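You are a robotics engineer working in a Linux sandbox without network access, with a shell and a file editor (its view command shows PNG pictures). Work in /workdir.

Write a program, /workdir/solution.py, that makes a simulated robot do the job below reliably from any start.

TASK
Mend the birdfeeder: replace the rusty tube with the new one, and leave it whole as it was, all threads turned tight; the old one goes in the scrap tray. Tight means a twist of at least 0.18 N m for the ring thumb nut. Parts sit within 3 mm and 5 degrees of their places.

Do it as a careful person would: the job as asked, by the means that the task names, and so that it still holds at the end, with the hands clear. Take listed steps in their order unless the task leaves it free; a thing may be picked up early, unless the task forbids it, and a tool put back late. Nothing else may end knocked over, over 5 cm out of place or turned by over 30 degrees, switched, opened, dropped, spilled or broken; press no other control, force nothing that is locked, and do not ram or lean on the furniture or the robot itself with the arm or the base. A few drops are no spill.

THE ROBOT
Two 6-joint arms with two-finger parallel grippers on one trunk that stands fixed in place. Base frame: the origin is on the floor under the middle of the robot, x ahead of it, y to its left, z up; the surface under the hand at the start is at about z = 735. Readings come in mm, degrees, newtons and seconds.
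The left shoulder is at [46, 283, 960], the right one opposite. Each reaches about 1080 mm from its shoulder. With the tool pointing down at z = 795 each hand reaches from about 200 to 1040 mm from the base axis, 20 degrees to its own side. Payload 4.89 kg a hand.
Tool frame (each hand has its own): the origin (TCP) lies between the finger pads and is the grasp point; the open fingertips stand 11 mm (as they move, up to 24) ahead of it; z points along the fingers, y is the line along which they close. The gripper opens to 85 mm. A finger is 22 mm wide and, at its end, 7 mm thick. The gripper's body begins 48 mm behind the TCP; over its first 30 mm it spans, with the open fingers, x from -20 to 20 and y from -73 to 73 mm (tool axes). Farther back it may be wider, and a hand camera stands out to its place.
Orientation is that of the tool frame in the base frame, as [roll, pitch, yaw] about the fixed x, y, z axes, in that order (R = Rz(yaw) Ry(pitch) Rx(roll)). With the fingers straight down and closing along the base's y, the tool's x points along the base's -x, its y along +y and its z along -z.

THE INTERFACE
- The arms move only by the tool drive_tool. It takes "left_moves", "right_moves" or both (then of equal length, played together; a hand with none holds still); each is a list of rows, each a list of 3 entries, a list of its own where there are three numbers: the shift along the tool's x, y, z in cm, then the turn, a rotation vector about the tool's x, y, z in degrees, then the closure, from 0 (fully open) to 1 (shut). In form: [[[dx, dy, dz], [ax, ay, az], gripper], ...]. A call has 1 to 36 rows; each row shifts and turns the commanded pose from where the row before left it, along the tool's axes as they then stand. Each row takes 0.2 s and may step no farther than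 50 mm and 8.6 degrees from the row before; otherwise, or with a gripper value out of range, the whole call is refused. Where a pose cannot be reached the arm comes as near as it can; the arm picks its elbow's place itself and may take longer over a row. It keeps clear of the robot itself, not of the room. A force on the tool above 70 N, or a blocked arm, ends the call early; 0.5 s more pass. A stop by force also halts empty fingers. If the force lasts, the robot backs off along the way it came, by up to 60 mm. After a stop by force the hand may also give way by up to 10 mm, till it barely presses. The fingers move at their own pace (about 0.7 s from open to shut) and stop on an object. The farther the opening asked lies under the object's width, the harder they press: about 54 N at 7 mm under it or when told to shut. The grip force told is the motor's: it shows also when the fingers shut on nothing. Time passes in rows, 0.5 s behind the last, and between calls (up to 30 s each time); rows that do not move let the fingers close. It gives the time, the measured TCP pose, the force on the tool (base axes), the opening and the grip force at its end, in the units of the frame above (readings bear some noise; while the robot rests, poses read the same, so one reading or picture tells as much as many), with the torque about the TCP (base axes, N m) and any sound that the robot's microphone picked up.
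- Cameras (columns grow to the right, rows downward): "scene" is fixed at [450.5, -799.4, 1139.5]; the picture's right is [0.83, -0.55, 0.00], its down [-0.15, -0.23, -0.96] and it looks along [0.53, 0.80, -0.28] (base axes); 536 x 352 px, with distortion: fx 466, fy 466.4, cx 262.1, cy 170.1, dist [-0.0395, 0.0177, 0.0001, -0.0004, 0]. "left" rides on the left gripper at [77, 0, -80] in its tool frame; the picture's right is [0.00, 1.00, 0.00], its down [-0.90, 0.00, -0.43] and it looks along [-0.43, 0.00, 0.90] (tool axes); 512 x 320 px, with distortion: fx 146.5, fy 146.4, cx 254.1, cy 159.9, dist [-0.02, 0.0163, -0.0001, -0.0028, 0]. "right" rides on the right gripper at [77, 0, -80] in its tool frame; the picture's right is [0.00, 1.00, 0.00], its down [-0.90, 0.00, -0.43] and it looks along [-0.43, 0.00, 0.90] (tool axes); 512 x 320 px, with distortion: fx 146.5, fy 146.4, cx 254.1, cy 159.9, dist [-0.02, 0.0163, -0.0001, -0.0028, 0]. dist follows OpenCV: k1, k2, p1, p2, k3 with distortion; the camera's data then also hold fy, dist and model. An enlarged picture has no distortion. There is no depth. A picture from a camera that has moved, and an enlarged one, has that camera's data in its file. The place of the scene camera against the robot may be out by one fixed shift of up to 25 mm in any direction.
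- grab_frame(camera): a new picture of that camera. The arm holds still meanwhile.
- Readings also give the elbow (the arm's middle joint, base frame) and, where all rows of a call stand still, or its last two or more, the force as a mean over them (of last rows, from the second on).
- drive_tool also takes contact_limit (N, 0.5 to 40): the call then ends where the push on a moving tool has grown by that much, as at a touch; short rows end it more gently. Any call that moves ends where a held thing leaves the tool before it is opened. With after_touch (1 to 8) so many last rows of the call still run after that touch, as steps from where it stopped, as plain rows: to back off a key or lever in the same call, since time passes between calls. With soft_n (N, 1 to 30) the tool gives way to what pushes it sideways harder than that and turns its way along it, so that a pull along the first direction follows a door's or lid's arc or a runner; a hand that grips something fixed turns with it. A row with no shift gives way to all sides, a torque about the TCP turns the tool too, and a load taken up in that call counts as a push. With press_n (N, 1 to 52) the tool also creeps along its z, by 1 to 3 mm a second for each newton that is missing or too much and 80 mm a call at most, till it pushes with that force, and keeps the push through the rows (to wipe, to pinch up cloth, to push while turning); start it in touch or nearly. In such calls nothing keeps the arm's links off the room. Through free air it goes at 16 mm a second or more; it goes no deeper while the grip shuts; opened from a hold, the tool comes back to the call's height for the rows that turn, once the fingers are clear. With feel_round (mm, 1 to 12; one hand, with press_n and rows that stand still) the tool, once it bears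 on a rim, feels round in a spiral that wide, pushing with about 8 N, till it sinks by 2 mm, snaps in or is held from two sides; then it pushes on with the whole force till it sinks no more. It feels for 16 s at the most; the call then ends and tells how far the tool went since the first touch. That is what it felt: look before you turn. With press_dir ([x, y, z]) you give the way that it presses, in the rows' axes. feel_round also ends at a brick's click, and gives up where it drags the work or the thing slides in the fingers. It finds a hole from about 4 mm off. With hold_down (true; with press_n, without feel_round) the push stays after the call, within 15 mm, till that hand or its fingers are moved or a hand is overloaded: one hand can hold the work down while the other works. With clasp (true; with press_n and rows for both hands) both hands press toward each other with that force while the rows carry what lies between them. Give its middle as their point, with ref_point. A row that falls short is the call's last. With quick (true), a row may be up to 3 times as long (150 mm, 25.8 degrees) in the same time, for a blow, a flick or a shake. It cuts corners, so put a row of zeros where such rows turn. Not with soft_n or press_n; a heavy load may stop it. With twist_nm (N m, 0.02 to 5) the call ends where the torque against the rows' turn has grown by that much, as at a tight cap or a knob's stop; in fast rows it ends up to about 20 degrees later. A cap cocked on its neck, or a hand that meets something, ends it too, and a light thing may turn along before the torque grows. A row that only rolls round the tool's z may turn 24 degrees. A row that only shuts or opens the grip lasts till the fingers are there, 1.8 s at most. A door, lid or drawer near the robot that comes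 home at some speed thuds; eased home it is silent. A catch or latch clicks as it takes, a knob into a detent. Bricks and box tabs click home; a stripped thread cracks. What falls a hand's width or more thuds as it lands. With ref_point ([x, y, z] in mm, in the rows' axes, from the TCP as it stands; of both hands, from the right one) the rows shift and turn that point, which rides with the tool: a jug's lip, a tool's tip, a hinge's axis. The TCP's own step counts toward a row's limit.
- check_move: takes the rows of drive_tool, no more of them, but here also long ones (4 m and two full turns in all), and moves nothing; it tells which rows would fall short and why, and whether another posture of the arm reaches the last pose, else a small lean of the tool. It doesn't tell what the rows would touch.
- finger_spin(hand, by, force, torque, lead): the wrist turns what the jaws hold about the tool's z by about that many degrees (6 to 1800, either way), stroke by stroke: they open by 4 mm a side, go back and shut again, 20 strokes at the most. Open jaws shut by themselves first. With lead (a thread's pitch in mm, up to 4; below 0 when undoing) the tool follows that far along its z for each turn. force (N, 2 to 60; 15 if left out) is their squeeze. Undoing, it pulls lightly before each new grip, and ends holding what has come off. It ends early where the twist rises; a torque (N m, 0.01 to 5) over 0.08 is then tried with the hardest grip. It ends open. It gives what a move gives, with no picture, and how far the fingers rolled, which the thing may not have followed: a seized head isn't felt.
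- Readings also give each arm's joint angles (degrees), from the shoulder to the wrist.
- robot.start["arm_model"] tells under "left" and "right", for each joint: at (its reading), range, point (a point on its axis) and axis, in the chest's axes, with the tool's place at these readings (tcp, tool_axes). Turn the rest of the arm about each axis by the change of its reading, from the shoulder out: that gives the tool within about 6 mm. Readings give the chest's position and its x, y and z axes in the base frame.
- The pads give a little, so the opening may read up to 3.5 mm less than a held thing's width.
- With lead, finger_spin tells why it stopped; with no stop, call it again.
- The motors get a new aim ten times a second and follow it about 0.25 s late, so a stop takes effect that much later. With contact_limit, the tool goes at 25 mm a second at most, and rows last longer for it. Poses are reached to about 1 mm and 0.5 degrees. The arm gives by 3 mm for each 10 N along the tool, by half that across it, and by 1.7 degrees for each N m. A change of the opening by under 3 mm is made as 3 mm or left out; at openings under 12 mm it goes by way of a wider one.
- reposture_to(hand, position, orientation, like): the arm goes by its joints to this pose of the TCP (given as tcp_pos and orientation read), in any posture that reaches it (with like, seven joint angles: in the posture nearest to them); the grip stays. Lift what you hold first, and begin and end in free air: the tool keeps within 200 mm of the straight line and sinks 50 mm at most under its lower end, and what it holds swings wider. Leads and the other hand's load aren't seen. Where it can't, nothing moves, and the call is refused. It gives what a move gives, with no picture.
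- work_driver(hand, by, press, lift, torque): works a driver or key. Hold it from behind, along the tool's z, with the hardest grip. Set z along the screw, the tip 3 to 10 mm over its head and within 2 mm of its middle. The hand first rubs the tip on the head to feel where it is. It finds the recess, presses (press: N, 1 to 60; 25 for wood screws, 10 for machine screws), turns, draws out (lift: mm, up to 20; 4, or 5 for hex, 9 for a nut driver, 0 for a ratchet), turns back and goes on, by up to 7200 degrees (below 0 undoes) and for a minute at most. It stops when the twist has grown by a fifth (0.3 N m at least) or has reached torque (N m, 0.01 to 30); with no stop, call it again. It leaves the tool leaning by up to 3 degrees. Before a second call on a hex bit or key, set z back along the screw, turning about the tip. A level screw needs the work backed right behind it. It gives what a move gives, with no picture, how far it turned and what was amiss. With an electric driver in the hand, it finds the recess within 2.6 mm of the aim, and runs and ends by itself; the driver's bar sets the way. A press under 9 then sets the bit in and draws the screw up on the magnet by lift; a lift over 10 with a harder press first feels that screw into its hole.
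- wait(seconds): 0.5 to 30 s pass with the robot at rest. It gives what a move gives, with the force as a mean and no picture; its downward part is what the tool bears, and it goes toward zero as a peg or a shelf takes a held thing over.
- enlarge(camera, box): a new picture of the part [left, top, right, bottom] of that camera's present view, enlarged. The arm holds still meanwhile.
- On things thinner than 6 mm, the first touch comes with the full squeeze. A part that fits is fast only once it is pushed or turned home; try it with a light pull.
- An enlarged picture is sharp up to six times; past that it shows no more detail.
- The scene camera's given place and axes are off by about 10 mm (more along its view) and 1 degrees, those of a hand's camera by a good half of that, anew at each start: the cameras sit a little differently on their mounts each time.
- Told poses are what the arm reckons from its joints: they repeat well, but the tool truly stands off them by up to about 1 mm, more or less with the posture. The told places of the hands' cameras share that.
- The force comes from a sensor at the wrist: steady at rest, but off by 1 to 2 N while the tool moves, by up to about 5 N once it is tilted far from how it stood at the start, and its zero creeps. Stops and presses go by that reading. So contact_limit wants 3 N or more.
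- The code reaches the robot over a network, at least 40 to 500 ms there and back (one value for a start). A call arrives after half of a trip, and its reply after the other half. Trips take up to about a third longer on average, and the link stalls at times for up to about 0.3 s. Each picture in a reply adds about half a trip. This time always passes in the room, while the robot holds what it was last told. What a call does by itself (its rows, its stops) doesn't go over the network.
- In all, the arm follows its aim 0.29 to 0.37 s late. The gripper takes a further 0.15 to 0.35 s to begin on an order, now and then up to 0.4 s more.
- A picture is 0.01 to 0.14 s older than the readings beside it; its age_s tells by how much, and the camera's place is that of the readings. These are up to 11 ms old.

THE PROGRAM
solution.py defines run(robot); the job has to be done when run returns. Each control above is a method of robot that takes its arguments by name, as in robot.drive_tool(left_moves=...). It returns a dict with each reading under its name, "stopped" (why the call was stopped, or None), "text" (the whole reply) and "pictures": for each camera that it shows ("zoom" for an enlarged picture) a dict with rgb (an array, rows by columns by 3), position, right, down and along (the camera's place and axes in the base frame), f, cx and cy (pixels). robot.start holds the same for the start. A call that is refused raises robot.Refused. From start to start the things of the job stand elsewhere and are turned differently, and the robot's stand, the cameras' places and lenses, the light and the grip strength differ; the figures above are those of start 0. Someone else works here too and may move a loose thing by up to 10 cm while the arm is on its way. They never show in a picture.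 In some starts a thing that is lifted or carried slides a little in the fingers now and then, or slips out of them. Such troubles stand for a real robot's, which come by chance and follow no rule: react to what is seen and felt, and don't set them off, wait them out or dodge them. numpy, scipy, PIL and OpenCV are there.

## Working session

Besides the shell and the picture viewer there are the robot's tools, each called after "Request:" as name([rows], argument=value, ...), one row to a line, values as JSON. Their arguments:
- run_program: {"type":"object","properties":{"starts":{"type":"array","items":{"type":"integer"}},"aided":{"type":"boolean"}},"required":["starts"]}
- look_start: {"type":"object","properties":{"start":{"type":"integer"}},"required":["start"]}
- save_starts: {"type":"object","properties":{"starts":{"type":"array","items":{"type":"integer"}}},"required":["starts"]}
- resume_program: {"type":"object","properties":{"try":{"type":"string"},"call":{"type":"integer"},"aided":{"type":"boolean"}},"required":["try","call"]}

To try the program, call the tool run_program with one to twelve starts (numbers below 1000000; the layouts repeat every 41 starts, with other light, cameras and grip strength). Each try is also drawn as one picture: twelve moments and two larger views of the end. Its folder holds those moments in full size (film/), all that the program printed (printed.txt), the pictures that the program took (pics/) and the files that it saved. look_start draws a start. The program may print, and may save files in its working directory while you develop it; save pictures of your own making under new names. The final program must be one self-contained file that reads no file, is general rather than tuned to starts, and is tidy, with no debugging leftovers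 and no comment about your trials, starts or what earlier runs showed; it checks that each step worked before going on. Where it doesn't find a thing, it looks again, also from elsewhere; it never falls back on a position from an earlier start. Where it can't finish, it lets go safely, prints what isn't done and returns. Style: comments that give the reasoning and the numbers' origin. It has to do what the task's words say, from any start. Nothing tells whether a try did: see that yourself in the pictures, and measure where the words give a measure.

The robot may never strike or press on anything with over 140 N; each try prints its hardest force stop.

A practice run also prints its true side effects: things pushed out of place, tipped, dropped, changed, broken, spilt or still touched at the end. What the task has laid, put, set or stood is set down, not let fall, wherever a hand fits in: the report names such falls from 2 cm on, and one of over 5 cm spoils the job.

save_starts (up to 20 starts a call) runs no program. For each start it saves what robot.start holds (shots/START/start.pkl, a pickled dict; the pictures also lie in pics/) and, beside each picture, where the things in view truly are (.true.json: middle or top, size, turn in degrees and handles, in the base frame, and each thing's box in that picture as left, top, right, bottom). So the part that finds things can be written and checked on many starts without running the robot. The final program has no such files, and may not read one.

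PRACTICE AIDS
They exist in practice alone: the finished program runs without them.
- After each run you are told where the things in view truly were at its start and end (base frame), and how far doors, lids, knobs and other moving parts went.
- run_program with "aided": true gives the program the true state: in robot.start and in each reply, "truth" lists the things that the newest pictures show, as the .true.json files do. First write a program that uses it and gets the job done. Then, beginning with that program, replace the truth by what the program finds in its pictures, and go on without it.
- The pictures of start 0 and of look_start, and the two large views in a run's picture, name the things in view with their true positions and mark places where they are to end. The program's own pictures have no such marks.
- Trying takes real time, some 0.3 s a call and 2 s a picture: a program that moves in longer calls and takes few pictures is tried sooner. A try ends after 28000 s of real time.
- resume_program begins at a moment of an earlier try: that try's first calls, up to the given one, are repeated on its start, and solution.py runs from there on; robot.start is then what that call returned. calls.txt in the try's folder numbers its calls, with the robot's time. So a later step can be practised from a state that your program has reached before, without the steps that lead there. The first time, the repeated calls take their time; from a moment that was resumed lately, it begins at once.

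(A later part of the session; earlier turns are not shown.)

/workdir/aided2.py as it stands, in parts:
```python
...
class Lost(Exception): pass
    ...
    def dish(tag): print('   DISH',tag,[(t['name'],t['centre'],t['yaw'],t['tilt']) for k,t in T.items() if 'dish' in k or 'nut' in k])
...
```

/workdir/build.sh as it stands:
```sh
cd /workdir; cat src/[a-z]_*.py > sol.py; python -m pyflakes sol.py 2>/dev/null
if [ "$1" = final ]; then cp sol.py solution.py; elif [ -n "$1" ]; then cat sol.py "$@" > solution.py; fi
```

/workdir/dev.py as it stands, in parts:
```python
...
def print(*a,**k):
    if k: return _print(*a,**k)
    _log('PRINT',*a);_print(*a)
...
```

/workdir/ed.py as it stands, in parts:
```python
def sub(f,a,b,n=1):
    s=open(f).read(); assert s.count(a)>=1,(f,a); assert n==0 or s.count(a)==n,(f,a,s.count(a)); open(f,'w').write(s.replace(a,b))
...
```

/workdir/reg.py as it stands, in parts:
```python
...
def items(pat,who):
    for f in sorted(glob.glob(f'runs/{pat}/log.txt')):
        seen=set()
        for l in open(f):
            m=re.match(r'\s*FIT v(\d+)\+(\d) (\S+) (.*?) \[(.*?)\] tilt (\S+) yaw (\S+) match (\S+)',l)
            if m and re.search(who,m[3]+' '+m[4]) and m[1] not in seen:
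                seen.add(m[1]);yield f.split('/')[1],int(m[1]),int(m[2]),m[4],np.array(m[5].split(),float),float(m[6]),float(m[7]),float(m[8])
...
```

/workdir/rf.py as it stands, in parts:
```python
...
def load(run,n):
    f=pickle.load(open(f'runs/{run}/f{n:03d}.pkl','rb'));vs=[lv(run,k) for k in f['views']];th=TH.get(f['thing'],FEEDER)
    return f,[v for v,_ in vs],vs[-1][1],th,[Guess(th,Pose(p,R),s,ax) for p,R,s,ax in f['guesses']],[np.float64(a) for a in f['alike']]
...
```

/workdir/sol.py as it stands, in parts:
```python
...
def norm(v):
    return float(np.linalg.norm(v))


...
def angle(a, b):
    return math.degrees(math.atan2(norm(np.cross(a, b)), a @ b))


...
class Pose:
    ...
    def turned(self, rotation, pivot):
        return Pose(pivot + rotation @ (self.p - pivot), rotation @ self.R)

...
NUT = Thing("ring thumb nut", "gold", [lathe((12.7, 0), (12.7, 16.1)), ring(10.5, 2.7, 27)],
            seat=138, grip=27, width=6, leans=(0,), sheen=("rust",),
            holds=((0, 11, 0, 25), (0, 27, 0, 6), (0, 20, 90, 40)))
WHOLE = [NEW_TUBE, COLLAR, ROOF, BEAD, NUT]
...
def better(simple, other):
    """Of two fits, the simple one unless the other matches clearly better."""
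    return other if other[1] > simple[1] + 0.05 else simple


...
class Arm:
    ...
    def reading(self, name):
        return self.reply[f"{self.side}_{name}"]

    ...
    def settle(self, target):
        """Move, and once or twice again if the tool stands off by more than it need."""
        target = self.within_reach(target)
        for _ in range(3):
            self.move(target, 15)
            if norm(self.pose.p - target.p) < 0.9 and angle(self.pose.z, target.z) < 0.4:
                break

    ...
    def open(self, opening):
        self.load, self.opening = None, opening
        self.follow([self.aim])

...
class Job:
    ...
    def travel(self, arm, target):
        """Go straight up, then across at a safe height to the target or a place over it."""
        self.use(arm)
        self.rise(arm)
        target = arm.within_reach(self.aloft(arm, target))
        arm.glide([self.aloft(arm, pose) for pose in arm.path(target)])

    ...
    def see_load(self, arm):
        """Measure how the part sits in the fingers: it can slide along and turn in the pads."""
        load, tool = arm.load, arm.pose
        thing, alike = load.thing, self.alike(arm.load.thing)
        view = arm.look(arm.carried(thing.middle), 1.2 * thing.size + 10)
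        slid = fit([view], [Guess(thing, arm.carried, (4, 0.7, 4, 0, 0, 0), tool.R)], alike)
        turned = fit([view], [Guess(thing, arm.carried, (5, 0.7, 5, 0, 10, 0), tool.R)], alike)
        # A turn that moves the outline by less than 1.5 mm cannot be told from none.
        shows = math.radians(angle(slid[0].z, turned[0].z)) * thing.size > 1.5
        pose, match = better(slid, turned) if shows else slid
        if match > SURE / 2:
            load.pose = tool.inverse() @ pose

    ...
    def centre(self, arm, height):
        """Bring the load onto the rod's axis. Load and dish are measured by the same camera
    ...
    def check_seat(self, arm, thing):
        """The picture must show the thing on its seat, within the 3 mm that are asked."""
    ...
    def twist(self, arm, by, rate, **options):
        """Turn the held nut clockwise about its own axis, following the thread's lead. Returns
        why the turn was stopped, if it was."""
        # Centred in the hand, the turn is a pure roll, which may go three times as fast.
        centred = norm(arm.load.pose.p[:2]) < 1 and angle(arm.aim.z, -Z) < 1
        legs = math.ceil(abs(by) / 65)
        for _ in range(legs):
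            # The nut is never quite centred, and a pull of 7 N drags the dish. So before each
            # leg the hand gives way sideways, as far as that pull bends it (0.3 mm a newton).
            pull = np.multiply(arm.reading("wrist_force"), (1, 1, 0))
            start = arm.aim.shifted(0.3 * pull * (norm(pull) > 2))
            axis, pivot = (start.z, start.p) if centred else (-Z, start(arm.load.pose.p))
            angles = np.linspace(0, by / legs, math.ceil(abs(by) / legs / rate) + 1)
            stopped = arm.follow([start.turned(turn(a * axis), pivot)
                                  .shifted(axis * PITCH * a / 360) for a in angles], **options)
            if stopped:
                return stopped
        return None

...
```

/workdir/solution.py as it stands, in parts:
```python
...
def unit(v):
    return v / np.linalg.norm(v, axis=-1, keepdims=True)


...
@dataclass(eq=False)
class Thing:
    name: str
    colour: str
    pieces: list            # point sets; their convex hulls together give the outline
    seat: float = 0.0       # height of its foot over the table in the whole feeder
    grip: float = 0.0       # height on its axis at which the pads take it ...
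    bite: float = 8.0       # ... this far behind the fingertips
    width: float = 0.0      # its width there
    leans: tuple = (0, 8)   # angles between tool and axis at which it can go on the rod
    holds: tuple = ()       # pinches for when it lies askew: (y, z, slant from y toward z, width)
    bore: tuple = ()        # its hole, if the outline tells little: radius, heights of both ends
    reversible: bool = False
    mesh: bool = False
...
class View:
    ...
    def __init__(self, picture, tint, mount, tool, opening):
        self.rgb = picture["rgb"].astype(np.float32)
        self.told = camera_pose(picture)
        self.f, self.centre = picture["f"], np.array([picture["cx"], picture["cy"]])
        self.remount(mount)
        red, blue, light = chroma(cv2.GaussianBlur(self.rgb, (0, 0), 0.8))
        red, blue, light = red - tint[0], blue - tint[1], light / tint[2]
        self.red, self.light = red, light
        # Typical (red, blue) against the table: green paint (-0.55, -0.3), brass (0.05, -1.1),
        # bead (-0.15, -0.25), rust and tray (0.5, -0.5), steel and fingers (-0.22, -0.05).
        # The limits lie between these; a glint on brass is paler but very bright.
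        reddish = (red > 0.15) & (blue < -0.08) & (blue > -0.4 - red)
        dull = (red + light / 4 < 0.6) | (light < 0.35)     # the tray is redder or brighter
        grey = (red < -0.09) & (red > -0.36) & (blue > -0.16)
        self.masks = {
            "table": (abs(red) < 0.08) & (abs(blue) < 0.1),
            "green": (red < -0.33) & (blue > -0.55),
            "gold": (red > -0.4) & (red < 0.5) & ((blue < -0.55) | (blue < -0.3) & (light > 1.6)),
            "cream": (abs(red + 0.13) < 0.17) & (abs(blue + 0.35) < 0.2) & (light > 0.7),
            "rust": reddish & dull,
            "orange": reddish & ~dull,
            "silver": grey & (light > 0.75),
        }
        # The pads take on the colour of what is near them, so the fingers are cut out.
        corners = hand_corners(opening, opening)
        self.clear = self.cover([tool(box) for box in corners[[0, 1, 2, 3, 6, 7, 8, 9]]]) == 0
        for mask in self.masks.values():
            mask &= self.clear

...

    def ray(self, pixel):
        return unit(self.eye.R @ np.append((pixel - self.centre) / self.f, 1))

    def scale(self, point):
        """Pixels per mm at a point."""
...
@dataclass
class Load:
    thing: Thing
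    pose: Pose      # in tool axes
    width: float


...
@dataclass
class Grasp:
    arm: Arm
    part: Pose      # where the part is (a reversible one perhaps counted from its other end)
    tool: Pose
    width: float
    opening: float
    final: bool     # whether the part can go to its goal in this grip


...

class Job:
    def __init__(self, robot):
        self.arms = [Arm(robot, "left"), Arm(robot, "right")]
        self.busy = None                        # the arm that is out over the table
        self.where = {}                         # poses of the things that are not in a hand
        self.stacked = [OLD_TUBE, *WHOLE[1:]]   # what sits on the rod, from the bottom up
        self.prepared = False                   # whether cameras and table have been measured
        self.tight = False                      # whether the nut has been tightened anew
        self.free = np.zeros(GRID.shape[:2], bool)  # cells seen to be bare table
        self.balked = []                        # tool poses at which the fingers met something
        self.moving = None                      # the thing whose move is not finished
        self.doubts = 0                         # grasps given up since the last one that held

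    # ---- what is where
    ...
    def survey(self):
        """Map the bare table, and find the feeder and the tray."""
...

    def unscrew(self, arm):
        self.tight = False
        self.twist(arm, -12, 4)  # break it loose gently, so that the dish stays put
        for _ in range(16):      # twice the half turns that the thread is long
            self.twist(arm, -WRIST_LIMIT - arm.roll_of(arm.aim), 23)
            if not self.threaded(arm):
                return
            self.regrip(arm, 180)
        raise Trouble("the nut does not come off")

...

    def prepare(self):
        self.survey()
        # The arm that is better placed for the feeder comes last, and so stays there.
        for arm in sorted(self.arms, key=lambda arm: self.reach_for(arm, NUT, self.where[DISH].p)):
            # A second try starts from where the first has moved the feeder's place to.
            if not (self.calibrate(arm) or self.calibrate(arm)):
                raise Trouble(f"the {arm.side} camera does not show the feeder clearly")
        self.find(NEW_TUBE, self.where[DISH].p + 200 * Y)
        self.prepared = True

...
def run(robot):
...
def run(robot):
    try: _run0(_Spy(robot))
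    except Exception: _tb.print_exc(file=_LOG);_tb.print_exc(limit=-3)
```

```bash
cd /workdir && python - <<'E'
import re,glob,numpy as np
for f in sorted(glob.glob('runs/01[6-9]_*/log.txt')+glob.glob('runs/020_*/log.txt')):
    out=[]
    for who in ('twist<unscrew','twist<screw_on','twist<tighten'):
        F=np.array([re.search(r'F \[(.*?)\]',l)[1].split() for l in open(f) if who in l and ' F [' in l],float)
        if len(F): out.append(f"{who[6:]}: z {F[:,2].min():5.1f}..{F[:,2].max():4.1f} xy {np.linalg.norm(F[:,:2],axis=1).max():4.1f}")
    y=[float(m[1]) for l in open(f) for m in [re.search(r'FIT.* dish .*true tilt \S+ yaw (\S+)',l)] if m]
    print(f.split('/')[1],' | '.join(out),'dish yaw',min(y),max(y))
E
```

```text
016_start0 unscrew: z  -1.2.. 1.7 xy  6.1 | screw_on: z  -0.6.. 1.0 xy  6.6 | tighten: z   0.2.. 0.7 xy  0.6 dish yaw -90.0 -90.0
016_start13 unscrew: z  -0.3.. 1.3 xy  4.7 dish yaw -90.0 -90.0
016_start17 unscrew: z  -1.0.. 0.5 xy  4.5 | screw_on: z  -3.8..-0.4 xy  3.7 | tighten: z  -0.8..-0.6 xy  1.0 dish yaw -90.0 -90.0
016_start2 unscrew: z  -0.6.. 0.9 xy  4.8 dish yaw -90.0 -90.0
016_start31 unscrew: z  -0.8.. 1.1 xy  7.2 | screw_on: z  -1.9.. 1.0 xy  6.7 | tighten: z   0.2.. 0.7 xy  1.2 dish yaw -91.0 -90.0
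016_start37 unscrew: z  -0.6.. 1.1 xy  5.8 | screw_on: z  -6.4.. 1.0 xy  7.0 | tighten: z   0.0.. 0.2 xy  1.5 dish yaw -90.0 -90.0
016_start4 unscrew: z  -0.8.. 1.0 xy  5.1 | screw_on: z  -5.5.. 0.1 xy  4.8 | tighten: z  -0.7..-0.4 xy  0.4 dish yaw -90.0 -90.0
016_start5 unscrew: z  -0.8.. 1.4 xy  4.8 dish yaw -90.0 -90.0
016_start6 unscrew: z  -0.2.. 1.3 xy  4.8 | screw_on: z  -2.2.. 0.8 xy  4.3 | tighten: z   0.4.. 1.3 xy  0.8 dish yaw -90.0 -90.0
016_start7 unscrew: z  -0.9.. 0.3 xy  3.6 dish yaw -90.0 -90.0
016_start8 unscrew: z  -0.2.. 1.9 xy  6.9 | screw_on: z  -2.6.. 1.2 xy  6.9 | tighten: z   0.2.. 1.0 xy  1.0 dish yaw -91.0 -90.0
016_start9 unscrew: z  -0.2.. 0.9 xy  5.0 dish yaw -90.0 -90.0
017_start1 unscrew: z  -0.7.. 0.8 xy  4.6 dish yaw -90.0 -90.0
017_start13 unscrew: z  -0.2.. 1.1 xy  4.8 | screw_on: z  -3.7.. 0.7 xy  3.9 | tighten: z   0.0.. 0.5 xy  1.6 dish yaw -90.0 -90.0
017_start2 unscrew: z  -0.6.. 2.4 xy  5.2 dish yaw -90.0 -90.0
018_start1 unscrew: z  -0.8.. 0.8 xy  5.5 | screw_on: z  -3.4.. 0.0 xy  5.7 | tighten: z  -0.7.. 0.1 xy  0.6 dish yaw -90.0 -90.0
018_start10 unscrew: z   0.1.. 1.0 xy  5.7 | screw_on: z   0.0.. 0.8 xy  4.7 | tighten: z   0.4.. 1.0 xy  0.7 dish yaw -90.0 -90.0
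018_start11 unscrew: z  -0.8.. 0.6 xy  4.2 dish yaw -90.0 -90.0
018_start12 unscrew: z  -0.6.. 0.7 xy  5.1 dish yaw -90.0 -90.0
018_start2 unscrew: z  -0.7.. 0.6 xy  5.7 dish yaw -90.0 -90.0
018_start3 unscrew: z  -0.7.. 1.0 xy  6.0 | screw_on: z  -3.6.. 0.2 xy  4.8 | tighten: z  -0.8..-0.6 xy  1.0 dish yaw -90.0 -90.0
018_start5 unscrew: z  -0.7.. 0.6 xy  4.1 | screw_on: z  -0.9.. 0.8 xy  5.5 | tighten: z  -0.5.. 0.2 xy  1.6 dish yaw -92.0 -90.0
018_start7 unscrew: z  -1.5.. 0.1 xy  4.0 | screw_on: z  -4.5.. 0.2 xy  5.7 | tighten: z  -0.2.. 0.0 xy  0.9 dish yaw -90.0 -90.0
019_start11 unscrew: z  -0.9.. 1.1 xy  4.5 | screw_on: z  -3.2.. 0.4 xy  4.4 | tighten: z  -0.1.. 0.0 xy  1.1 dish yaw -90.0 -90.0
019_start12 unscrew: z  -0.8.. 1.1 xy  4.4 | screw_on: z  -2.4.. 1.1 xy  4.9 | tighten: z  -0.1.. 0.2 xy  1.5 dish yaw -90.0 -90.0
019_start14 unscrew: z  -0.7.. 0.7 xy  5.6 | screw_on: z  -6.1.. 1.5 xy  5.7 | tighten: z  -0.9..-0.8 xy  2.1 dish yaw -91.0 -90.0
019_start16 unscrew: z  -0.9.. 0.5 xy  5.1 | screw_on: z  -6.6.. 1.0 xy  5.2 | tighten: z  -1.1..-0.6 xy  1.0 dish yaw -90.0 -90.0
019_start18 unscrew: z  -1.0.. 2.1 xy  5.0 | screw_on: z  -2.3.. 1.4 xy  4.9 | tighten: z   0.8.. 1.0 xy  1.8 dish yaw -90.0 -90.0
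019_start19 unscrew: z  -0.4.. 1.7 xy  4.4 | screw_on: z  -2.6.. 2.2 xy  5.8 | tighten: z   0.3.. 0.3 xy  1.2 dish yaw -90.0 -90.0
019_start2 unscrew: z  -0.5.. 0.9 xy  5.7 | screw_on: z  -3.5.. 0.2 xy  4.3 | tighten: z  -0.4..-0.3 xy  0.5 dish yaw -90.0 -90.0
019_start20 unscrew: z  -2.4.. 1.3 xy  5.0 | screw_on: z  -2.7.. 0.7 xy  4.2 | tighten: z  -0.2.. 0.0 xy  0.4 dish yaw -90.0 -90.0
020_start21 unscrew: z  -0.6.. 1.2 xy  6.0 | screw_on: z  -1.5.. 1.0 xy  5.6 | tighten: z  -0.2.. 0.8 xy  0.9 dish yaw -90.0 -90.0
020_start23 unscrew: z  -0.1.. 1.6 xy  4.7 | screw_on: z  -2.7.. 1.2 xy  4.6 | tighten: z   0.5.. 0.6 xy  0.8 dish yaw -90.0 -90.0
020_start24 unscrew: z  -0.7.. 1.1 xy  5.2 | screw_on: z  -3.2.. 0.4 xy  4.6 | tighten: z  -0.3.. 1.3 xy  1.3 dish yaw -90.0 -90.0
020_start26 unscrew: z  -0.5.. 1.4 xy  4.2 | screw_on: z  -2.4.. 1.1 xy  4.0 | tighten: z  -0.4.. 0.0 xy  1.0 dish yaw -90.0 -90.0
020_start27 unscrew: z  -0.3.. 0.9 xy  6.0 | screw_on: z  -2.5.. 1.0 xy  6.4 | tighten: z  -0.1.. 1.0 xy  1.3 dish yaw -90.0 -90.0
020_start28 unscrew: z  -0.1.. 1.0 xy  6.6 | screw_on: z  -1.1.. 1.2 xy  6.2 | tighten: z   1.1.. 1.5 xy  0.8 dish yaw -90.0 -90.0
020_start29 unscrew: z  -0.6.. 1.5 xy  5.7 | screw_on: z  -2.4.. 0.4 xy  4.0 | tighten: z   0.0.. 0.1 xy  1.1 dish yaw -90.0 -90.0
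020_start30 unscrew: z  -0.5.. 0.7 xy  5.1 | screw_on: z  -1.1.. 1.3 xy  5.5 | tighten: z  -0.4..-0.3 xy  0.6 dish yaw -90.0 -90.0
020_start32 unscrew: z  -0.5.. 1.3 xy  4.8 | screw_on: z  -3.2.. 1.0 xy  3.9 | tighten: z   0.8.. 0.9 xy  1.4 dish yaw -90.0 -90.0
020_start33 unscrew: z   0.0.. 1.4 xy  5.5 | screw_on: z  -3.2.. 1.2 xy  4.3 | tighten: z   0.5.. 0.7 xy  0.6 dish yaw -91.0 -90.0
020_start34 unscrew: z  -0.3.. 0.7 xy  4.3 | screw_on: z  -9.9.. 0.8 xy  4.8 | tighten: z   0.0.. 0.5 xy  1.0 dish yaw -97.0 -90.0
020_start35 unscrew: z   0.0.. 1.5 xy  2.8 | screw_on: z  -1.6.. 4.3 xy  5.2 | tighten: z   0.8.. 1.1 xy  0.8 dish yaw -90.0 -90.0
```

```bash
cd /workdir && cp -r src src_v4 && cat ed.py && python - <<'E'
from ed import *
sub(D,'''        # A turn that moves the outline by less than 1.5 mm cannot be told from none.
        shows = math.radians(angle(slid[0].z, turned[0].z)) * thing.size > 1.5
        pose, match = better(slid, turned) if shows else slid
''','''        # A turn that moves the outline by less than 1.5 mm cannot be told from none, nor can one
        # of the nut in the plane of its ring, which the camera sees edge-on.
        shows = math.radians(angle(slid[0].z, turned[0].z)) * thing.size > 1.5
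        edge_on = thing is NUT and load.width < 2 * NUT.width
        pose, match = better(slid, turned) if shows and not edge_on else slid
''')
sub(D,'''        for _ in range(3):
            self.travel(arm, tool)
            self.centre(arm, start)
''','''        # A nut that fails may have turned unseen in the fingers; only a new grip mends that.
        for _ in range(1 if thing is NUT else 3):
            self.travel(arm, tool)
            self.centre(arm, start)
''')
sub(D,'''            # The nut is never quite centred, and a pull of 7 N drags the dish. So before each
            # leg the hand gives way sideways, as far as that pull bends it (0.3 mm a newton).
            pull = np.multiply(arm.reading("wrist_force"), (1, 1, 0))
''','''            # The nut is never quite centred, and a pull of 7 N drags or lifts the dish. So before
            # each leg the hand gives way, as far as that pull bends it (0.3 mm a newton).
            pull = np.minimum(arm.reading("wrist_force"), (math.inf, math.inf, 0))
''')
E
cat mkinj.py; cat inj.py | head -60; sh build.sh; awk 'length>100' sol.py
```

```text
def sub(f,a,b,n=1):
    s=open(f).read(); assert s.count(a)>=1,(f,a); assert n==0 or s.count(a)==n,(f,a,s.count(a)); open(f,'w').write(s.replace(a,b))
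def between(f,a,b,new):
    s=open(f).read(); i=s.index(a); j=s.index(b,i) if b else len(s); open(f,'w').write(s[:i]+new+s[j:])
A,B,C,D=['/workdir/src/'+n for n in('a_head.py','b_vision.py','c_arm.py','d_job.py')]
# usage: mkinj.py start:THING:phase:mm ...   drop THING once it is mm from where that carry began (negative: from its end)
import sys,pickle
T={}
for a in sys.argv[1:]:
    s,th,ph,mm=a.split(':');st=pickle.load(open(f'shots/{s}/start.pkl','rb'))
    T.setdefault(tuple(round(x) for x in (*st['left_tcp_pos'],*st['right_tcp_pos'])),[]).append((th,ph,float(mm)))
open('inj.py','w').write(f'''
_INJ={T!r}
_follow0=Arm.follow;_todo=[]
def _follow(self,poses,**o):
    who=_who()
    for c in list(_todo):
        if self.load and self.load.thing is globals()[c[0]] and who.startswith('travel<'+c[1]) and len(poses)>1:
            _todo.remove(c);a,b=self.aim,poses[-1];L=norm(b.p-a.p);want=min(max((c[2] if c[2]>=0 else L+c[2])/L,.01),1)*len(poses)
            k=int(want);part=poses[:k]
            if k<len(poses):
                q=part[-1] if part else a;part.append(Pose(q.p+(want-k)*(poses[k].p-q.p),poses[k].R))
            _follow0(self,part);_log('PRINT INJECT',c,self.pose.p)
            name=self.load.thing.name;self.release();raise Setback(f"the {{name}} slipped from the fingers")
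    return _follow0(self,poses,**o)
Arm.follow=_follow
_run1=run
def run(robot):
    key=np.array([*robot.start['left_tcp_pos'],*robot.start['right_tcp_pos']])
    for k,v in _INJ.items():
        if abs(key-k).max()<1.2: _todo.extend(v)
    _run1(robot)
''')
print(len(T))

_INJ={(502, 250, 1095, 545, -128, 1139): [('ROOF', 'set_down', 25.0), ('NUT', 'put_on', -60.0)], (631, 428, 1064, 605, -131, 1082): [('NUT', 'set_down', 20.0), ('ROOF', 'set_down', 70.0), ('COLLAR', 'put_on', -15.0)], (478, 292, 1144, 532, -176, 1102): [('COLLAR', 'set_down', 70.0), ('ROOF', 'put_on', -15.0), ('BEAD', 'put_on', -70.0)], (560, 245, 1079, 609, -312, 1064): [('ROOF', 'set_down', 3.0), ('BEAD', 'set_down', 10.0)], (664, 426, 1095, 544, -137, 1146): [('BEAD', 'set_down', 45.0), ('COLLAR', 'set_down', 10.0), ('NEW_TUBE', 'put_on', -50.0)], (540, 150, 1135, 590, -246, 1134): [('NUT', 'set_down', 5.0), ('BEAD', 'put_on', -25.0), ('OLD_TUBE', 'scrap', 20.0)], (556, 299, 1047, 531, -180, 1136): [('ROOF', 'set_down', 35.0), ('NEW_TUBE', 'put_on', -80.0), ('BEAD', 'put_on', -5.0)], (528, 188, 1141, 592, -226, 1136): [('COLLAR', 'set_down', 20.0), ('ROOF', 'put_on', -30.0), ('NUT', 'put_on', -25.0)]}
_follow0=Arm.follow;_todo=[]
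def _follow(self,poses,**o):
    who=_who()
    for c in list(_todo):
        if self.load and self.load.thing is globals()[c[0]] and who.startswith('travel<'+c[1]) and len(poses)>1:
            _todo.remove(c);a,b=self.aim,poses[-1];L=norm(b.p-a.p);want=min(max((c[2] if c[2]>=0 else L+c[2])/L,.01),1)*len(poses)
            k=int(want);part=poses[:k]
            if k<len(poses):
                q=part[-1] if part else a;part.append(Pose(q.p+(want-k)*(poses[k].p-q.p),poses[k].R))
            _follow0(self,part);_log('PRINT INJECT',c,self.pose.p)
            name=self.load.thing.name;self.release();raise Setback(f"the {name} slipped from the fingers")
    return _follow0(self,poses,**o)
Arm.follow=_follow
_run1=run
def run(robot):
    key=np.array([*robot.start['left_tcp_pos'],*robot.start['right_tcp_pos']])
    for k,v in _INJ.items():
        if abs(key-k).max()<1.2: _todo.extend(v)
    _run1(robot)
```

```bash
cd /workdir && python mkinj.py 12:ROOF:put_on:-15 20:ROOF:put_on:-30 2:ROOF:set_down:25 && sh build.sh dev.py inj.py && python -c "import ast;ast.parse(open('solution.py').read())" && grep -c tip_roof runs/019_*/log.txt
```

```text
3
runs/019_start11/log.txt:0
runs/019_start12/log.txt:12
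runs/019_start14/log.txt:0
runs/019_start16/log.txt:0
runs/019_start18/log.txt:0
runs/019_start19/log.txt:0
runs/019_start2/log.txt:0
runs/019_start20/log.txt:18
```

Request:
run_program(starts=[12,20,2,34,35,31], aided=true)

```text
start 12: the program ran to its end; ended at 957 s after 527 calls; force stops 0; side effects: none; picture: runs/021_start12/film.png
truly, at the start (base frame, mm): new tube middle [700.0, 249.0, 771.0], turned 111.0 degrees; feeder roof middle [750.0, 50.0, 844.0], turned -90.0 degrees; spacer bead middle [750.0, 50.0, 866.0], turned -90.0 degrees; ring thumb nut middle [750.0, 50.0, 893.0], turned -90.0 degrees; rusty tube middle [750.0, 50.0, 782.0], turned -90.0 degrees; scrap top [775.0, -240.0, 739.0], turned -90.0 degrees; scrap tray middle [775.0, -240.0, 752.0], turned -90.0 degrees
truly, at the end (base frame, mm): new tube middle [750.0, 50.0, 782.0], turned 84.0 degrees; feeder roof middle [750.0, 50.0, 844.0], turned -83.0 degrees; spacer bead middle [750.0, 49.0, 866.0], turned -79.0 degrees; ring thumb nut middle [750.0, 50.0, 893.0], turned -129.0 degrees; rusty tube middle [774.0, -240.0, 775.0], turned -113.0 degrees; scrap top [775.0, -240.0, 739.0], turned -90.0 degrees
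Trying again: the spacer bead slipped from the fingers.
Trying again: the roof slipped from the fingers.
Trying again: the new tube slipped from the fingers.
Trying again: the roof slipped from the fingers.
Done: the feeder is whole with its new tube, and the rusty one is in the tray.

start 20: the program ran to its end; ended at 720 s after 449 calls; force stops 0; side effects: none; picture: runs/021_start20/film.png
truly, at the start (base frame, mm): new tube middle [699.0, 300.0, 771.0], turned -7.0 degrees; brass collar middle [700.0, 0.0, 820.0], turned -90.0 degrees; feeder roof middle [700.0, 0.0, 844.0], turned -90.0 degrees; spacer bead middle [700.0, 0.0, 866.0], turned -90.0 degrees; ring thumb nut middle [700.0, 0.0, 893.0], turned -90.0 degrees; rusty tube middle [700.0, 0.0, 782.0], turned -90.0 degrees; scrap top [725.0, -290.0, 739.0], turned -90.0 degrees; scrap tray middle [725.0, -290.0, 752.0], turned -90.0 degrees
truly, at the end (base frame, mm): new tube middle [700.0, 0.0, 782.0], turned -28.0 degrees; brass collar middle [700.0, -1.0, 820.0], turned -80.0 degrees; feeder roof middle [700.0, -1.0, 844.0], turned -169.0 degrees; spacer bead middle [700.0, 0.0, 866.0], turned -79.0 degrees; ring thumb nut middle [700.0, 0.0, 893.0], turned -130.0 degrees; rusty tube middle [725.0, -289.0, 775.0], turned -100.0 degrees; scrap top [725.0, -290.0, 739.0], turned -90.0 degrees
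Trying again: the roof slipped from the fingers.
Done: the feeder is whole with its new tube, and the rusty one is in the tray.

start 2: the program ran to its end; ended at 823 s after 448 calls; force stops 0; side effects: none; picture: runs/021_start2/film.png
truly, at the start (base frame, mm): new tube middle [860.0, 270.0, 771.0], turned -18.0 degrees; feeder roof middle [850.0, 100.0, 844.0], turned -90.0 degrees; spacer bead middle [850.0, 100.0, 866.0], turned -90.0 degrees; ring thumb nut middle [850.0, 100.0, 893.0], turned -90.0 degrees; rusty tube middle [850.0, 100.0, 782.0], turned -90.0 degrees; scrap top [875.0, -190.0, 739.0], turned -90.0 degrees
truly, at the end (base frame, mm): new tube middle [849.0, 100.0, 782.0], turned -27.0 degrees; feeder roof middle [849.0, 100.0, 844.0], turned 177.0 degrees; spacer bead middle [849.0, 100.0, 866.0], turned -92.0 degrees; ring thumb nut middle [850.0, 100.0, 893.0], turned -118.0 degrees; rusty tube middle [874.0, -190.0, 775.0], turned -110.0 degrees; scrap top [875.0, -190.0, 739.0], turned -90.0 degrees
Trying again: the roof slipped from the fingers.
Done: the feeder is whole with its new tube, and the rusty one is in the tray.

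start 34: the program ran to its end; ended at 808 s after 448 calls; force stops 0; side effects: none; picture: runs/021_start34/film.png
truly, at the start (base frame, mm): new tube middle [704.0, 95.0, 771.0], turned -118.0 degrees; feeder roof middle [750.0, -50.0, 844.0], turned -90.0 degrees; spacer bead middle [750.0, -50.0, 866.0], turned -90.0 degrees; ring thumb nut middle [750.0, -50.0, 893.0], turned -90.0 degrees; rusty tube middle [750.0, -50.0, 782.0], turned -90.0 degrees; scrap top [775.0, -340.0, 739.0], turned -90.0 degrees; scrap tray middle [775.0, -340.0, 752.0], turned -90.0 degrees
truly, at the end (base frame, mm): new tube middle [750.0, -50.0, 782.0], turned -127.0 degrees; feeder roof middle [751.0, -50.0, 844.0], turned -86.0 degrees; spacer bead middle [750.0, -50.0, 866.0], turned -94.0 degrees; ring thumb nut middle [750.0, -50.0, 893.0], turned -90.0 degrees; rusty tube middle [775.0, -340.0, 775.0], turned -110.0 degrees; scrap top [775.0, -340.0, 739.0], turned -90.0 degrees
Trying again: the ring thumb nut slipped from the fingers.
Done: the feeder is whole with its new tube, and the rusty one is in the tray.

start 35: the program ran to its end; ended at 594 s after 394 calls; force stops 0; side effects: none; picture: runs/021_start35/film.png
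truly, at the start (base frame, mm): new tube middle [835.0, 322.0, 771.0], turned -1.0 degrees; feeder roof middle [750.0, 150.0, 844.0], turned -90.0 degrees; spacer bead middle [750.0, 150.0, 866.0], turned -90.0 degrees; ring thumb nut middle [750.0, 150.0, 893.0], turned -90.0 degrees; rusty tube middle [750.0, 150.0, 782.0], turned -90.0 degrees; scrap top [775.0, -140.0, 739.0], turned -90.0 degrees; birdfeeder dish middle [750.0, 150.0, 809.0], turned -90.0 degrees
truly, at the end (base frame, mm): new tube middle [750.0, 150.0, 782.0], turned -11.0 degrees; feeder roof middle [750.0, 149.0, 844.0], turned -90.0 degrees; spacer bead middle [750.0, 149.0, 866.0], turned -90.0 degrees; ring thumb nut middle [750.0, 150.0, 893.0], turned -119.0 degrees; rusty tube middle [775.0, -140.0, 775.0], turned -100.0 degrees; scrap top [775.0, -140.0, 739.0], turned -90.0 degrees
Done: the feeder is whole with its new tube, and the rusty one is in the tray.

start 31: the program ran to its end; ended at 716 s after 418 calls; force stops 0; side effects: none; picture: runs/021_start31/film.png
truly, at the start (base frame, mm): new tube middle [786.0, 132.0, 771.0], turned -115.0 degrees; feeder roof middle [850.0, -50.0, 844.0], turned -90.0 degrees; spacer bead middle [850.0, -50.0, 866.0], turned -90.0 degrees; ring thumb nut middle [850.0, -50.0, 893.0], turned -90.0 degrees; rusty tube middle [850.0, -50.0, 782.0], turned -90.0 degrees; scrap top [875.0, -340.0, 739.0], turned -90.0 degrees
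truly, at the end (base frame, mm): new tube middle [849.0, -50.0, 782.0], turned -126.0 degrees; feeder roof middle [848.0, -49.0, 844.0], turned -89.0 degrees; spacer bead middle [849.0, -49.0, 866.0], turned -89.0 degrees; ring thumb nut middle [848.0, -50.0, 893.0], turned -90.0 degrees; rusty tube middle [874.0, -341.0, 775.0], turned -109.0 degrees; scrap top [875.0, -340.0, 739.0], turned -90.0 degrees
Done: the feeder is whole with its new tube, and the rusty one is in the tray.
```

```bash
cd /workdir && export OMP_NUM_THREADS=1; grep -c tip_roof runs/021_*/log.txt; python sm.py 021 | cut -c1-220; python - <<'E'
import re,glob,numpy as np
for f in sorted(glob.glob('runs/021_*/log.txt')):
    out=[]
    for who in ('twist<unscrew','twist<screw_on','twist<tighten'):
        F=np.array([re.search(r'F \[(.*?)\]',l)[1].split() for l in open(f) if who in l and ' F [' in l],float)
        if len(F): out.append(f"{who[6:]}: z {F[:,2].min():5.1f}..{F[:,2].max():4.1f} xy {np.linalg.norm(F[:,:2],axis=1).max():4.1f}")
    y=[float(m[1]) for l in open(f) for m in [re.search(r'FIT.* dish .*true tilt \S+ yaw (\S+)',l)] if m]
    print(f.split('/')[1],' | '.join(out),'dish yaw',min(y),max(y))
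E
grep -h "tip_roof\|PRINT" runs/021_start12/log.txt runs/021_start20/log.txt runs/021_start2/log.txt | cut -c1-200
```

```text
runs/021_start12/log.txt:4
runs/021_start2/log.txt:4
runs/021_start20/log.txt:0
runs/021_start31/log.txt:0
runs/021_start34/log.txt:0
runs/021_start35/log.txt:0
start2 823s DONE Fmax 6 tight -104.9 -105.7 examines 29 | 334 INJECT ('ROOF', 'set_down', 25.0) [834.3 120.6 932.2] ; 336 the roof slipped from the fingers.
start12 957s DONE Fmax 14 tight -110.0 -111.1 examines 32 | 266 the spacer bead slipped from the fingers. ; 308 the roof slipped from the fingers. ; 431 the new tube slipped from the fingers. ; 500 FEEL  the left tool we
start20 720s DONE Fmax 6 tight -106.1 -107.1 examines 23 | 429 INJECT ('ROOF', 'put_on', -30.0) [679.2  21.1 933.1] ; 431 the roof slipped from the fingers.
start31 716s DONE Fmax 8 tight 106.1 106.7 examines 7 | 
start34 808s DONE Fmax 6 tight 107.5 108.2 examines 23 | 242 the ring thumb nut slipped from the fingers. ; 493 FEEL row 1 (right hand): it sank and bears again, or is held from two sides; the commanded pos 
start35 594s DONE Fmax 5 tight -106.6 -107.9 examines 6 | 
021_start12 unscrew: z  -0.6.. 0.6 xy  3.8 | screw_on: z  -2.0.. 0.3 xy  4.8 | tighten: z  -0.6..-0.6 xy  1.2 dish yaw -90.0 -90.0
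021_start2 unscrew: z  -0.5.. 0.9 xy  6.0 | screw_on: z  -0.4.. 0.6 xy  5.6 | tighten: z   0.1.. 0.3 xy  0.6 dish yaw -90.0 -90.0
021_start20 unscrew: z   0.0.. 2.6 xy  4.8 | screw_on: z  -3.1.. 0.7 xy  6.2 | tighten: z  -0.2.. 0.1 xy  1.3 dish yaw -90.0 -90.0
021_start31 unscrew: z  -0.2.. 1.1 xy  7.6 | screw_on: z  -2.3.. 1.0 xy  6.1 | tighten: z   0.1.. 0.4 xy  1.3 dish yaw -90.0 -89.0
021_start34 unscrew: z  -0.4.. 1.3 xy  5.1 | screw_on: z  -1.2.. 0.4 xy  6.1 | tighten: z  -1.3..-1.1 xy  1.5 dish yaw -90.0 -90.0
021_start35 unscrew: z   0.2.. 1.7 xy  4.6 | screw_on: z  -2.0.. 1.3 xy  4.8 | tighten: z   0.7.. 1.0 xy  1.1 dish yaw -90.0 -90.0
PRINT Trying again: the spacer bead slipped from the fingers.
PRINT Trying again: the roof slipped from the fingers.
PRINT Trying again: the new tube slipped from the fingers.
PRINT INJECT ('ROOF', 'put_on', -15.0) [738.7  39.9 934.3]
PRINT Trying again: the roof slipped from the fingers.
 606.7 r travel<tip_roof<step         n12 [684.4 -73.6 917.3] [ 179.8   -0.1 -162.2] F [ 0.4 -0.2 -0.1] Mz 0.0 w 11.5 0.1 j 0.3 
 608.2 r move<tip_roof<step           n3 [684.5 -74.4 828.3] [-179.9    0.1 -161.8] F [0.3 0.1 0.1] Mz 0.0 w 11.5 0.0 j 0.0 
 613.1 r probe<tip_roof<step          n19 [682.5 -73.3 775.6] [ 179.8   -0.2 -161.3] F [0.4 0.1 0.5] Mz 0.01 w 11.5 0.1 j -0.5 row 19 (right hand): the force on the tool changed by as much as was aske
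 615.4 r probe<tip_roof<step          n7 [688.6 -84.6 772.2] [-179.8    0.2 -161.8] F [ 0.3 -0.1  0.2] Mz 0.0 w 11.5 0.0 j -0.9 
PRINT Done: the feeder is whole with its new tube, and the rusty one is in the tray.
PRINT INJECT ('ROOF', 'put_on', -30.0) [679.2  21.1 933.1]
PRINT Trying again: the roof slipped from the fingers.
PRINT Done: the feeder is whole with its new tube, and the rusty one is in the tray.
PRINT INJECT ('ROOF', 'set_down', 25.0) [834.3 120.6 932.2]
PRINT Trying again: the roof slipped from the fingers.
 518.0 l travel<tip_roof<step         n4 [802.  230.3 917.4] [179.8   0.1 175.5] F [0.3 0.  0.2] Mz -0.01 w 11.6 0.0 j -0.2 
 519.6 l move<tip_roof<step           n3 [802.1 229.8 828.6] [179.7   0.  175.4] F [0.  0.3 0.6] Mz 0.0 w 11.6 0.1 j -0.2 
 524.5 l probe<tip_roof<step          n19 [801.8 230.  775.7] [-179.8   -0.1  175.8] F [0.3 0.7 0.9] Mz 0.01 w 11.6 0.0 j 0.0 row 19 (left hand): the force on the tool changed by as much as was asked;
 526.9 l probe<tip_roof<step          n7 [808.  241.2 773. ] [-179.8   -0.1  175.8] F [ 0.  -0.2 -0.2] Mz -0.01 w 11.6 0.0 j -0.8 
PRINT Done: the feeder is whole with its new tube, and the rusty one is in the tray.
```

```bash
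cd /workdir && grep -l Traceback runs/*/log.txt; for r in 021_start34 021_start12; do n=$(grep -n "^ *[0-9.]* . put_on<" runs/$r/log.txt | head -1 | cut -d: -f1); echo == $r; sed -n "$((n-8)),$((n+6))p" runs/$r/log.txt | sed -E 's/ +/ /g' | cut -c1-230; done; python -m pyflakes sol.py; python -m pycodestyle --max-line-length=100 sol.py 2>&1 | head
```

```text
== 021_start34
 473.2 r move<rise<take n11 [514.5 -29.7 920.8] [ 179.9 0. -155.2] F [ 0.3 -0.7 -0.4] Mz 0.0 w 54.5 44.7 j 2.9 
 475.6 r travel<put_on<step n7 [750.3 -49.8 921.6] [ 180. 0.1 -164.8] F [-0.5 -1. -1.5] Mz 0.02 w 54.5 45.1 j 3.2 
 FIT v75+0 see_dish<centre<put_on dish [750.8 -49.4 735. ] tilt 0.0 yaw 0 match 0.83 err [0.8 0.6] true tilt 0 yaw -90.0 #84
 FIT v76+0 see_load<centre<put_on brass collar [748.9 -48.8 893.5] tilt 0.0 yaw 0 match 0.76 err [-0.1 1.2 -0.1] true tilt 0 yaw -89.0 #85
 FIT v76+0 see_load<centre<put_on brass collar [749. -48.8 893.4] tilt 0.2 yaw 0 match 0.74 err [ 0. 1.2 -0.2] true tilt 0 yaw -89.0 #86
 477.7 r move<settle<centre n1 [752.3 -50. 920.7] [ 180. 0.1 -164.8] F [ 0.8 0.2 -0.6] Mz 0.02 w 54.5 44.2 j 3.1 
 478.8 r move<settle<centre n1 [752.3 -50.2 921.6] [ 180. 0.1 -164.8] F [ 0.7 0.2 -1.2] Mz 0.02 w 54.5 44.3 j 3.1 
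 481.6 r probe<lower<put_on n31 [752.5 -50.3 907.2] [ 180. 0.1 -164.8] F [ 0.5 -0.2 -1.3] Mz 0.0 w 54.5 44.8 j 3.1 row 10 (right hand): the force on the tool changed by as much as was asked; the commanded
 492.9 r put_on<step n1 [751.4 -50.6 838.3] [-179.9 0.3 -165.5] F [0.5 1. 0.4] Mz 0.0 w 53.9 44.0 j 3.8 row 1 (right hand): it sank and bears again, or is held from two sides; the commanded pos the right tool went since the first 
 494.6 r open<release<seat n1 [751.4 -50.6 838.3] [-179.9 0.4 -165.5] F [0.5 0.2 0.1] Mz 0.01 w 76.3 0.1 j 3.8 
 496.1 r move<withdraw<put_on n3 [751.1 -50.9 882.9] [-179.9 0.4 -165.5] F [ 0.9 -0.4 -1. ] Mz 0.02 w 76.3 0.1 j 3.8 
 FIT v77+0 see_dish<check_seat<put_on dish [750.5 -49.6 735. ] tilt 0.0 yaw 0 match 0.93 err [0.5 0.4] true tilt 0 yaw -90.0 #87
 FIT v78+0 check_seat<put_on<step brass collar [749.7 -50.9 813.4] tilt 0.0 yaw -1 match 0.77 err [-0.3 0.1 2.8] true tilt 0 yaw -88.0 #88
 498.9 r move<rise<travel n1 [751. -51.4 915.5] [-179.9 0.4 -165.5] F [ 0.8 -0.2 -1.3] Mz 0.01 w 46.4 0.1 j 3.7 
 501.2 r travel<take<step n7 [ 584.6 -222.6 914.9] [ 179.8 0. -174.8] F [ 0.3 0.3 -0.6] Mz 0.01 w 46.4 0.1 j 1.5 
== 021_start12
 474.7 l probe<lower<put_on n26 [747.2 51. 826.2] [179.7 35.2 159.9] F [-0.4 0.2 0. ] Mz -0.02 w 52.8 49.4 j -1.7 
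 FIT v80+0 see_dish<centre<put_on dish [750.2 49.5 735. ] tilt 0.0 yaw 0 match 0.99 err [ 0.2 -0.5] true tilt 0 yaw -90.0 #71
 FIT v81+0 see_load<centre<put_on new tube [750.4 49.8 763.2] tilt 0.3 yaw -20 match 0.98 err [-0.6 -0.4 1.2] true tilt 0 yaw 81.0 #72
 FIT v81+0 see_load<centre<put_on new tube [750.4 49.9 763. ] tilt 0.6 yaw -20 match 0.99 err [-0.3 -0.4 1. ] true tilt 0 yaw 81.0 #73
 477.4 l move<settle<centre n1 [747.1 50.8 824. ] [179.7 35.2 159.9] F [-0.6 0.2 -0.4] Mz -0.03 w 52.8 48.9 j -1.7 
 478.5 l move<settle<centre n1 [747.1 50.8 823.9] [179.7 35.2 159.9] F [-0.9 0.2 0. ] Mz -0.02 w 52.8 49.0 j -1.7 
 479.6 l move<settle<centre n1 [747.5 51.9 825. ] [-179.6 35.6 160.3] F [-0.4 0.4 -0.2] Mz -0.05 w 52.8 48.9 j -1.5 
 481.7 l probe<lower<put_on n12 [746.5 51.3 815.1] [-179.6 35.6 160.3] F [-0.5 0.1 -0.3] Mz -0.04 w 52.8 49.1 j -1.5 row 7 (left hand): the force on the tool changed by as much as was asked; the commanded p
 499.6 l put_on<step n1 [747.8 53.1 810.5] [-177.6 34.9 164. ] F [-9.4 -4.7 8.5] Mz -0.03 w 52.8 49.1 j 1.4 the left tool went since the first touch: [1.2, 1.9, 0.8]
 501.5 l open<release<seat n1 [747.8 53.1 810.5] [-177.4 34.8 164. ] F [-0.7 0. -0.1] Mz -0.03 w 74.8 0.1 j 1.4 
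 503.0 l move<withdraw<put_on n3 [726.6 64.7 842.1] [-178.4 35.4 163.5] F [-0.7 0.5 -0.2] Mz -0.07 w 74.8 0.1 j 0.8 
 FIT v82+0 see_dish<check_seat<put_on dish [749.5 49.7 735. ] tilt 0.0 yaw 0 match 0.81 err [-0.5 -0.3] true tilt 0 yaw -90.0 #74
 FIT v83+0 check_seat<put_on<step new tube [750.4 49.8 746.2] tilt 0.0 yaw -17 match 1.19 err [ 0.4 -0.2 0.2] true tilt 0 yaw 84.0 #75
 505.7 l move<rise<travel n3 [726.6 64.7 912.8] [-178.4 35.3 163.5] F [-0.5 0.3 -0.2] Mz -0.05 w 78.0 0.1 j 0.8 
 507.8 l travel<take<step n6 [537.2 137.3 908.3] [-179.9 0.2 165.2] F [ 0.3 0.3 -0.4] Mz 0.01 w 78.0 0.0 j 1.9 
python3.13: No module named pycodestyle
python3.13: No module named pyflakes
```

```bash
cd /workdir && python - <<'E'
import re,glob,numpy as np,collections
from sol import *
TH={t.name:t for t in WHOLE}
R=collections.defaultdict(list)
for f in sorted(glob.glob('runs/01[6-9]_*/log.txt')+glob.glob('runs/02*/log.txt')):
    for l in open(f):
        m=re.search(r'see_dish<check_seat.* dish \[(.*?)\]',l)
        if m: d=np.array(m[1].split(),float)
        m=re.search(r'\+0 check_seat<\S+ (.*?) \[(.*?)\].*match (\S+)',l)
        if m:
            e=np.array(m[2].split(),float)-d-Z*TH[m[1]].seat
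            R[m[1]].append((norm(e),e[2],float(m[3])))
np.set_printoptions(precision=2,suppress=True)
for k,v in R.items():
    v=np.array(v);print(k,len(v),'norm',np.sort(v[:,0])[-5:],'z',np.percentile(v[:,1],[0,50,100]),'match',np.sort(v[:,2])[:3])
E
python - <<'E'
import ast,collections,re
s=open('/workdir/sol.py').read();t=ast.parse(s)
names=[n.name for n in ast.walk(t) if isinstance(n,(ast.FunctionDef,ast.ClassDef))]
names+=[x.id for n in t.body if isinstance(n,ast.Assign) for tg in n.targets for x in ast.walk(tg) if isinstance(x,ast.Name)]
names+=[a.asname or a.name for n in t.body if isinstance(n,(ast.Import,ast.ImportFrom)) for a in n.names]
print('unused',[n for n in names if len(re.findall(r'\b'+re.escape(n)+r'\b',s))<2])
# attributes set but never read
st=collections.Counter();ld=collections.Counter()
for n in ast.walk(t):
    if isinstance(n,ast.Attribute): (st if isinstance(n.ctx,ast.Store) else ld)[n.attr]+=1
print('attrs',[a for a in st if not ld[a]])
for f in ast.walk(t):
    if isinstance(f,ast.FunctionDef):
        S={n.id for n in ast.walk(f) if isinstance(n,ast.Name) and isinstance(n.ctx,ast.Store)}|{a.arg for a in f.args.args}
        L={n.id for n in ast.walk(f) if isinstance(n,ast.Name) and isinstance(n.ctx,ast.Load)}
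        u=S-L-{'_','self'}
        if u: print(f.name,u)
print([f.name for f in ast.walk(t) if isinstance(f,ast.FunctionDef) and not ast.get_docstring(f) and f.end_lineno-f.lineno>6])
E
```

```text
new tube 47 norm [0.99 1.02 1.06 1.19 1.2 ] z [-0.6  0.   1. ] match [1.05 1.08 1.09]
brass collar 46 norm [1.81 2.29 2.84 2.91 2.97] z [-0.4  0.5  2.8] match [0.69 0.72 0.73]
roof 43 norm [0.78 0.79 0.85 0.87 0.9 ] z [-0.2  0.2  0.6] match [0.42 0.45 0.45]
spacer bead 40 norm [1.06 1.06 1.22 1.4  1.56] z [-0.1   0.45  1.5 ] match [0.99 1.   1.  ]
ring thumb nut 39 norm [0.91 0.95 0.96 0.99 1.24] z [-0.8 -0.1  1.2] match [0.93 0.94 0.94]
unused ['run', '__matmul__', '__post_init__', 'ray']
attrs ['red']
__init__ {'mask'}
['run', '__post_init__', '__init__', '__init__', 'cost_of', 'score', '__init__', '__init__', 'unscrew', 'prepare']
```

```bash
cd /workdir && python - <<'E'
from ed import *
sub(B,'''    def ray(self, pixel):
        return unit(self.eye.R @ np.append((pixel - self.centre) / self.f, 1))

''','')
sub(B,'''        self.red, self.light = red, light
''','''        self.light = light
''')
sub(A,'''class Thing:
    name: str
''','''class Thing:
    """What is known of a thing beforehand: its shape and colour, and how it can be held."""

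    name: str
''')
sub(C,'''class Load:
    thing: Thing
''','''class Load:
    """What a hand holds, and the opening at which the fingers stopped on it."""

    thing: Thing
''')
sub(D,'''class Grasp:
    arm: Arm
''','''class Grasp:
    """A planned grip: the part's width there, and the opening to come with."""

    arm: Arm
''')
sub(D,'''class Job:
    def __init__(self, robot):
''','''class Job:
    """Keeps account of where each thing is, and works out the next move from that alone. So
    after a setback it only has to find the part again to go on."""

    def __init__(self, robot):
''')
sub(D,'''    def unscrew(self, arm):
        self.tight = False
''','''    def unscrew(self, arm):
        """Undo the held nut half a turn at a time, till it follows a light pull."""
        self.tight = False
''')
sub(D,'''    def prepare(self):
        self.survey()
''','''    def prepare(self):
        """Find the things and calibrate both hand cameras, before anything is touched."""
        self.survey()
''')
sub(D,'''def run(robot):
    job = Job(robot)
''','''def run(robot):
    """Do the job; whether or not it could be finished, end with both hands empty and clear."""
    job = Job(robot)
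''')
E
sh build.sh final; awk 'length>100' solution.py; wc -l solution.py; grep -nE "open\(|pickle|truth|_log|import os|start [0-9]|TODO" solution.py; python -c "import solution; print('ok')"; md5sum solution.py; cp solution.py final_v1.py
```

```text
1726 solution.py
799:    def open(self, opening):
804:        self.open(roomy(self.load.width))
1254:            arm.open(grasp.opening)
1552:            arm.open(roomy(NUT.width))
ok
d30dcc49712dfac65c8f6b5c6e704c8e  solution.py
```

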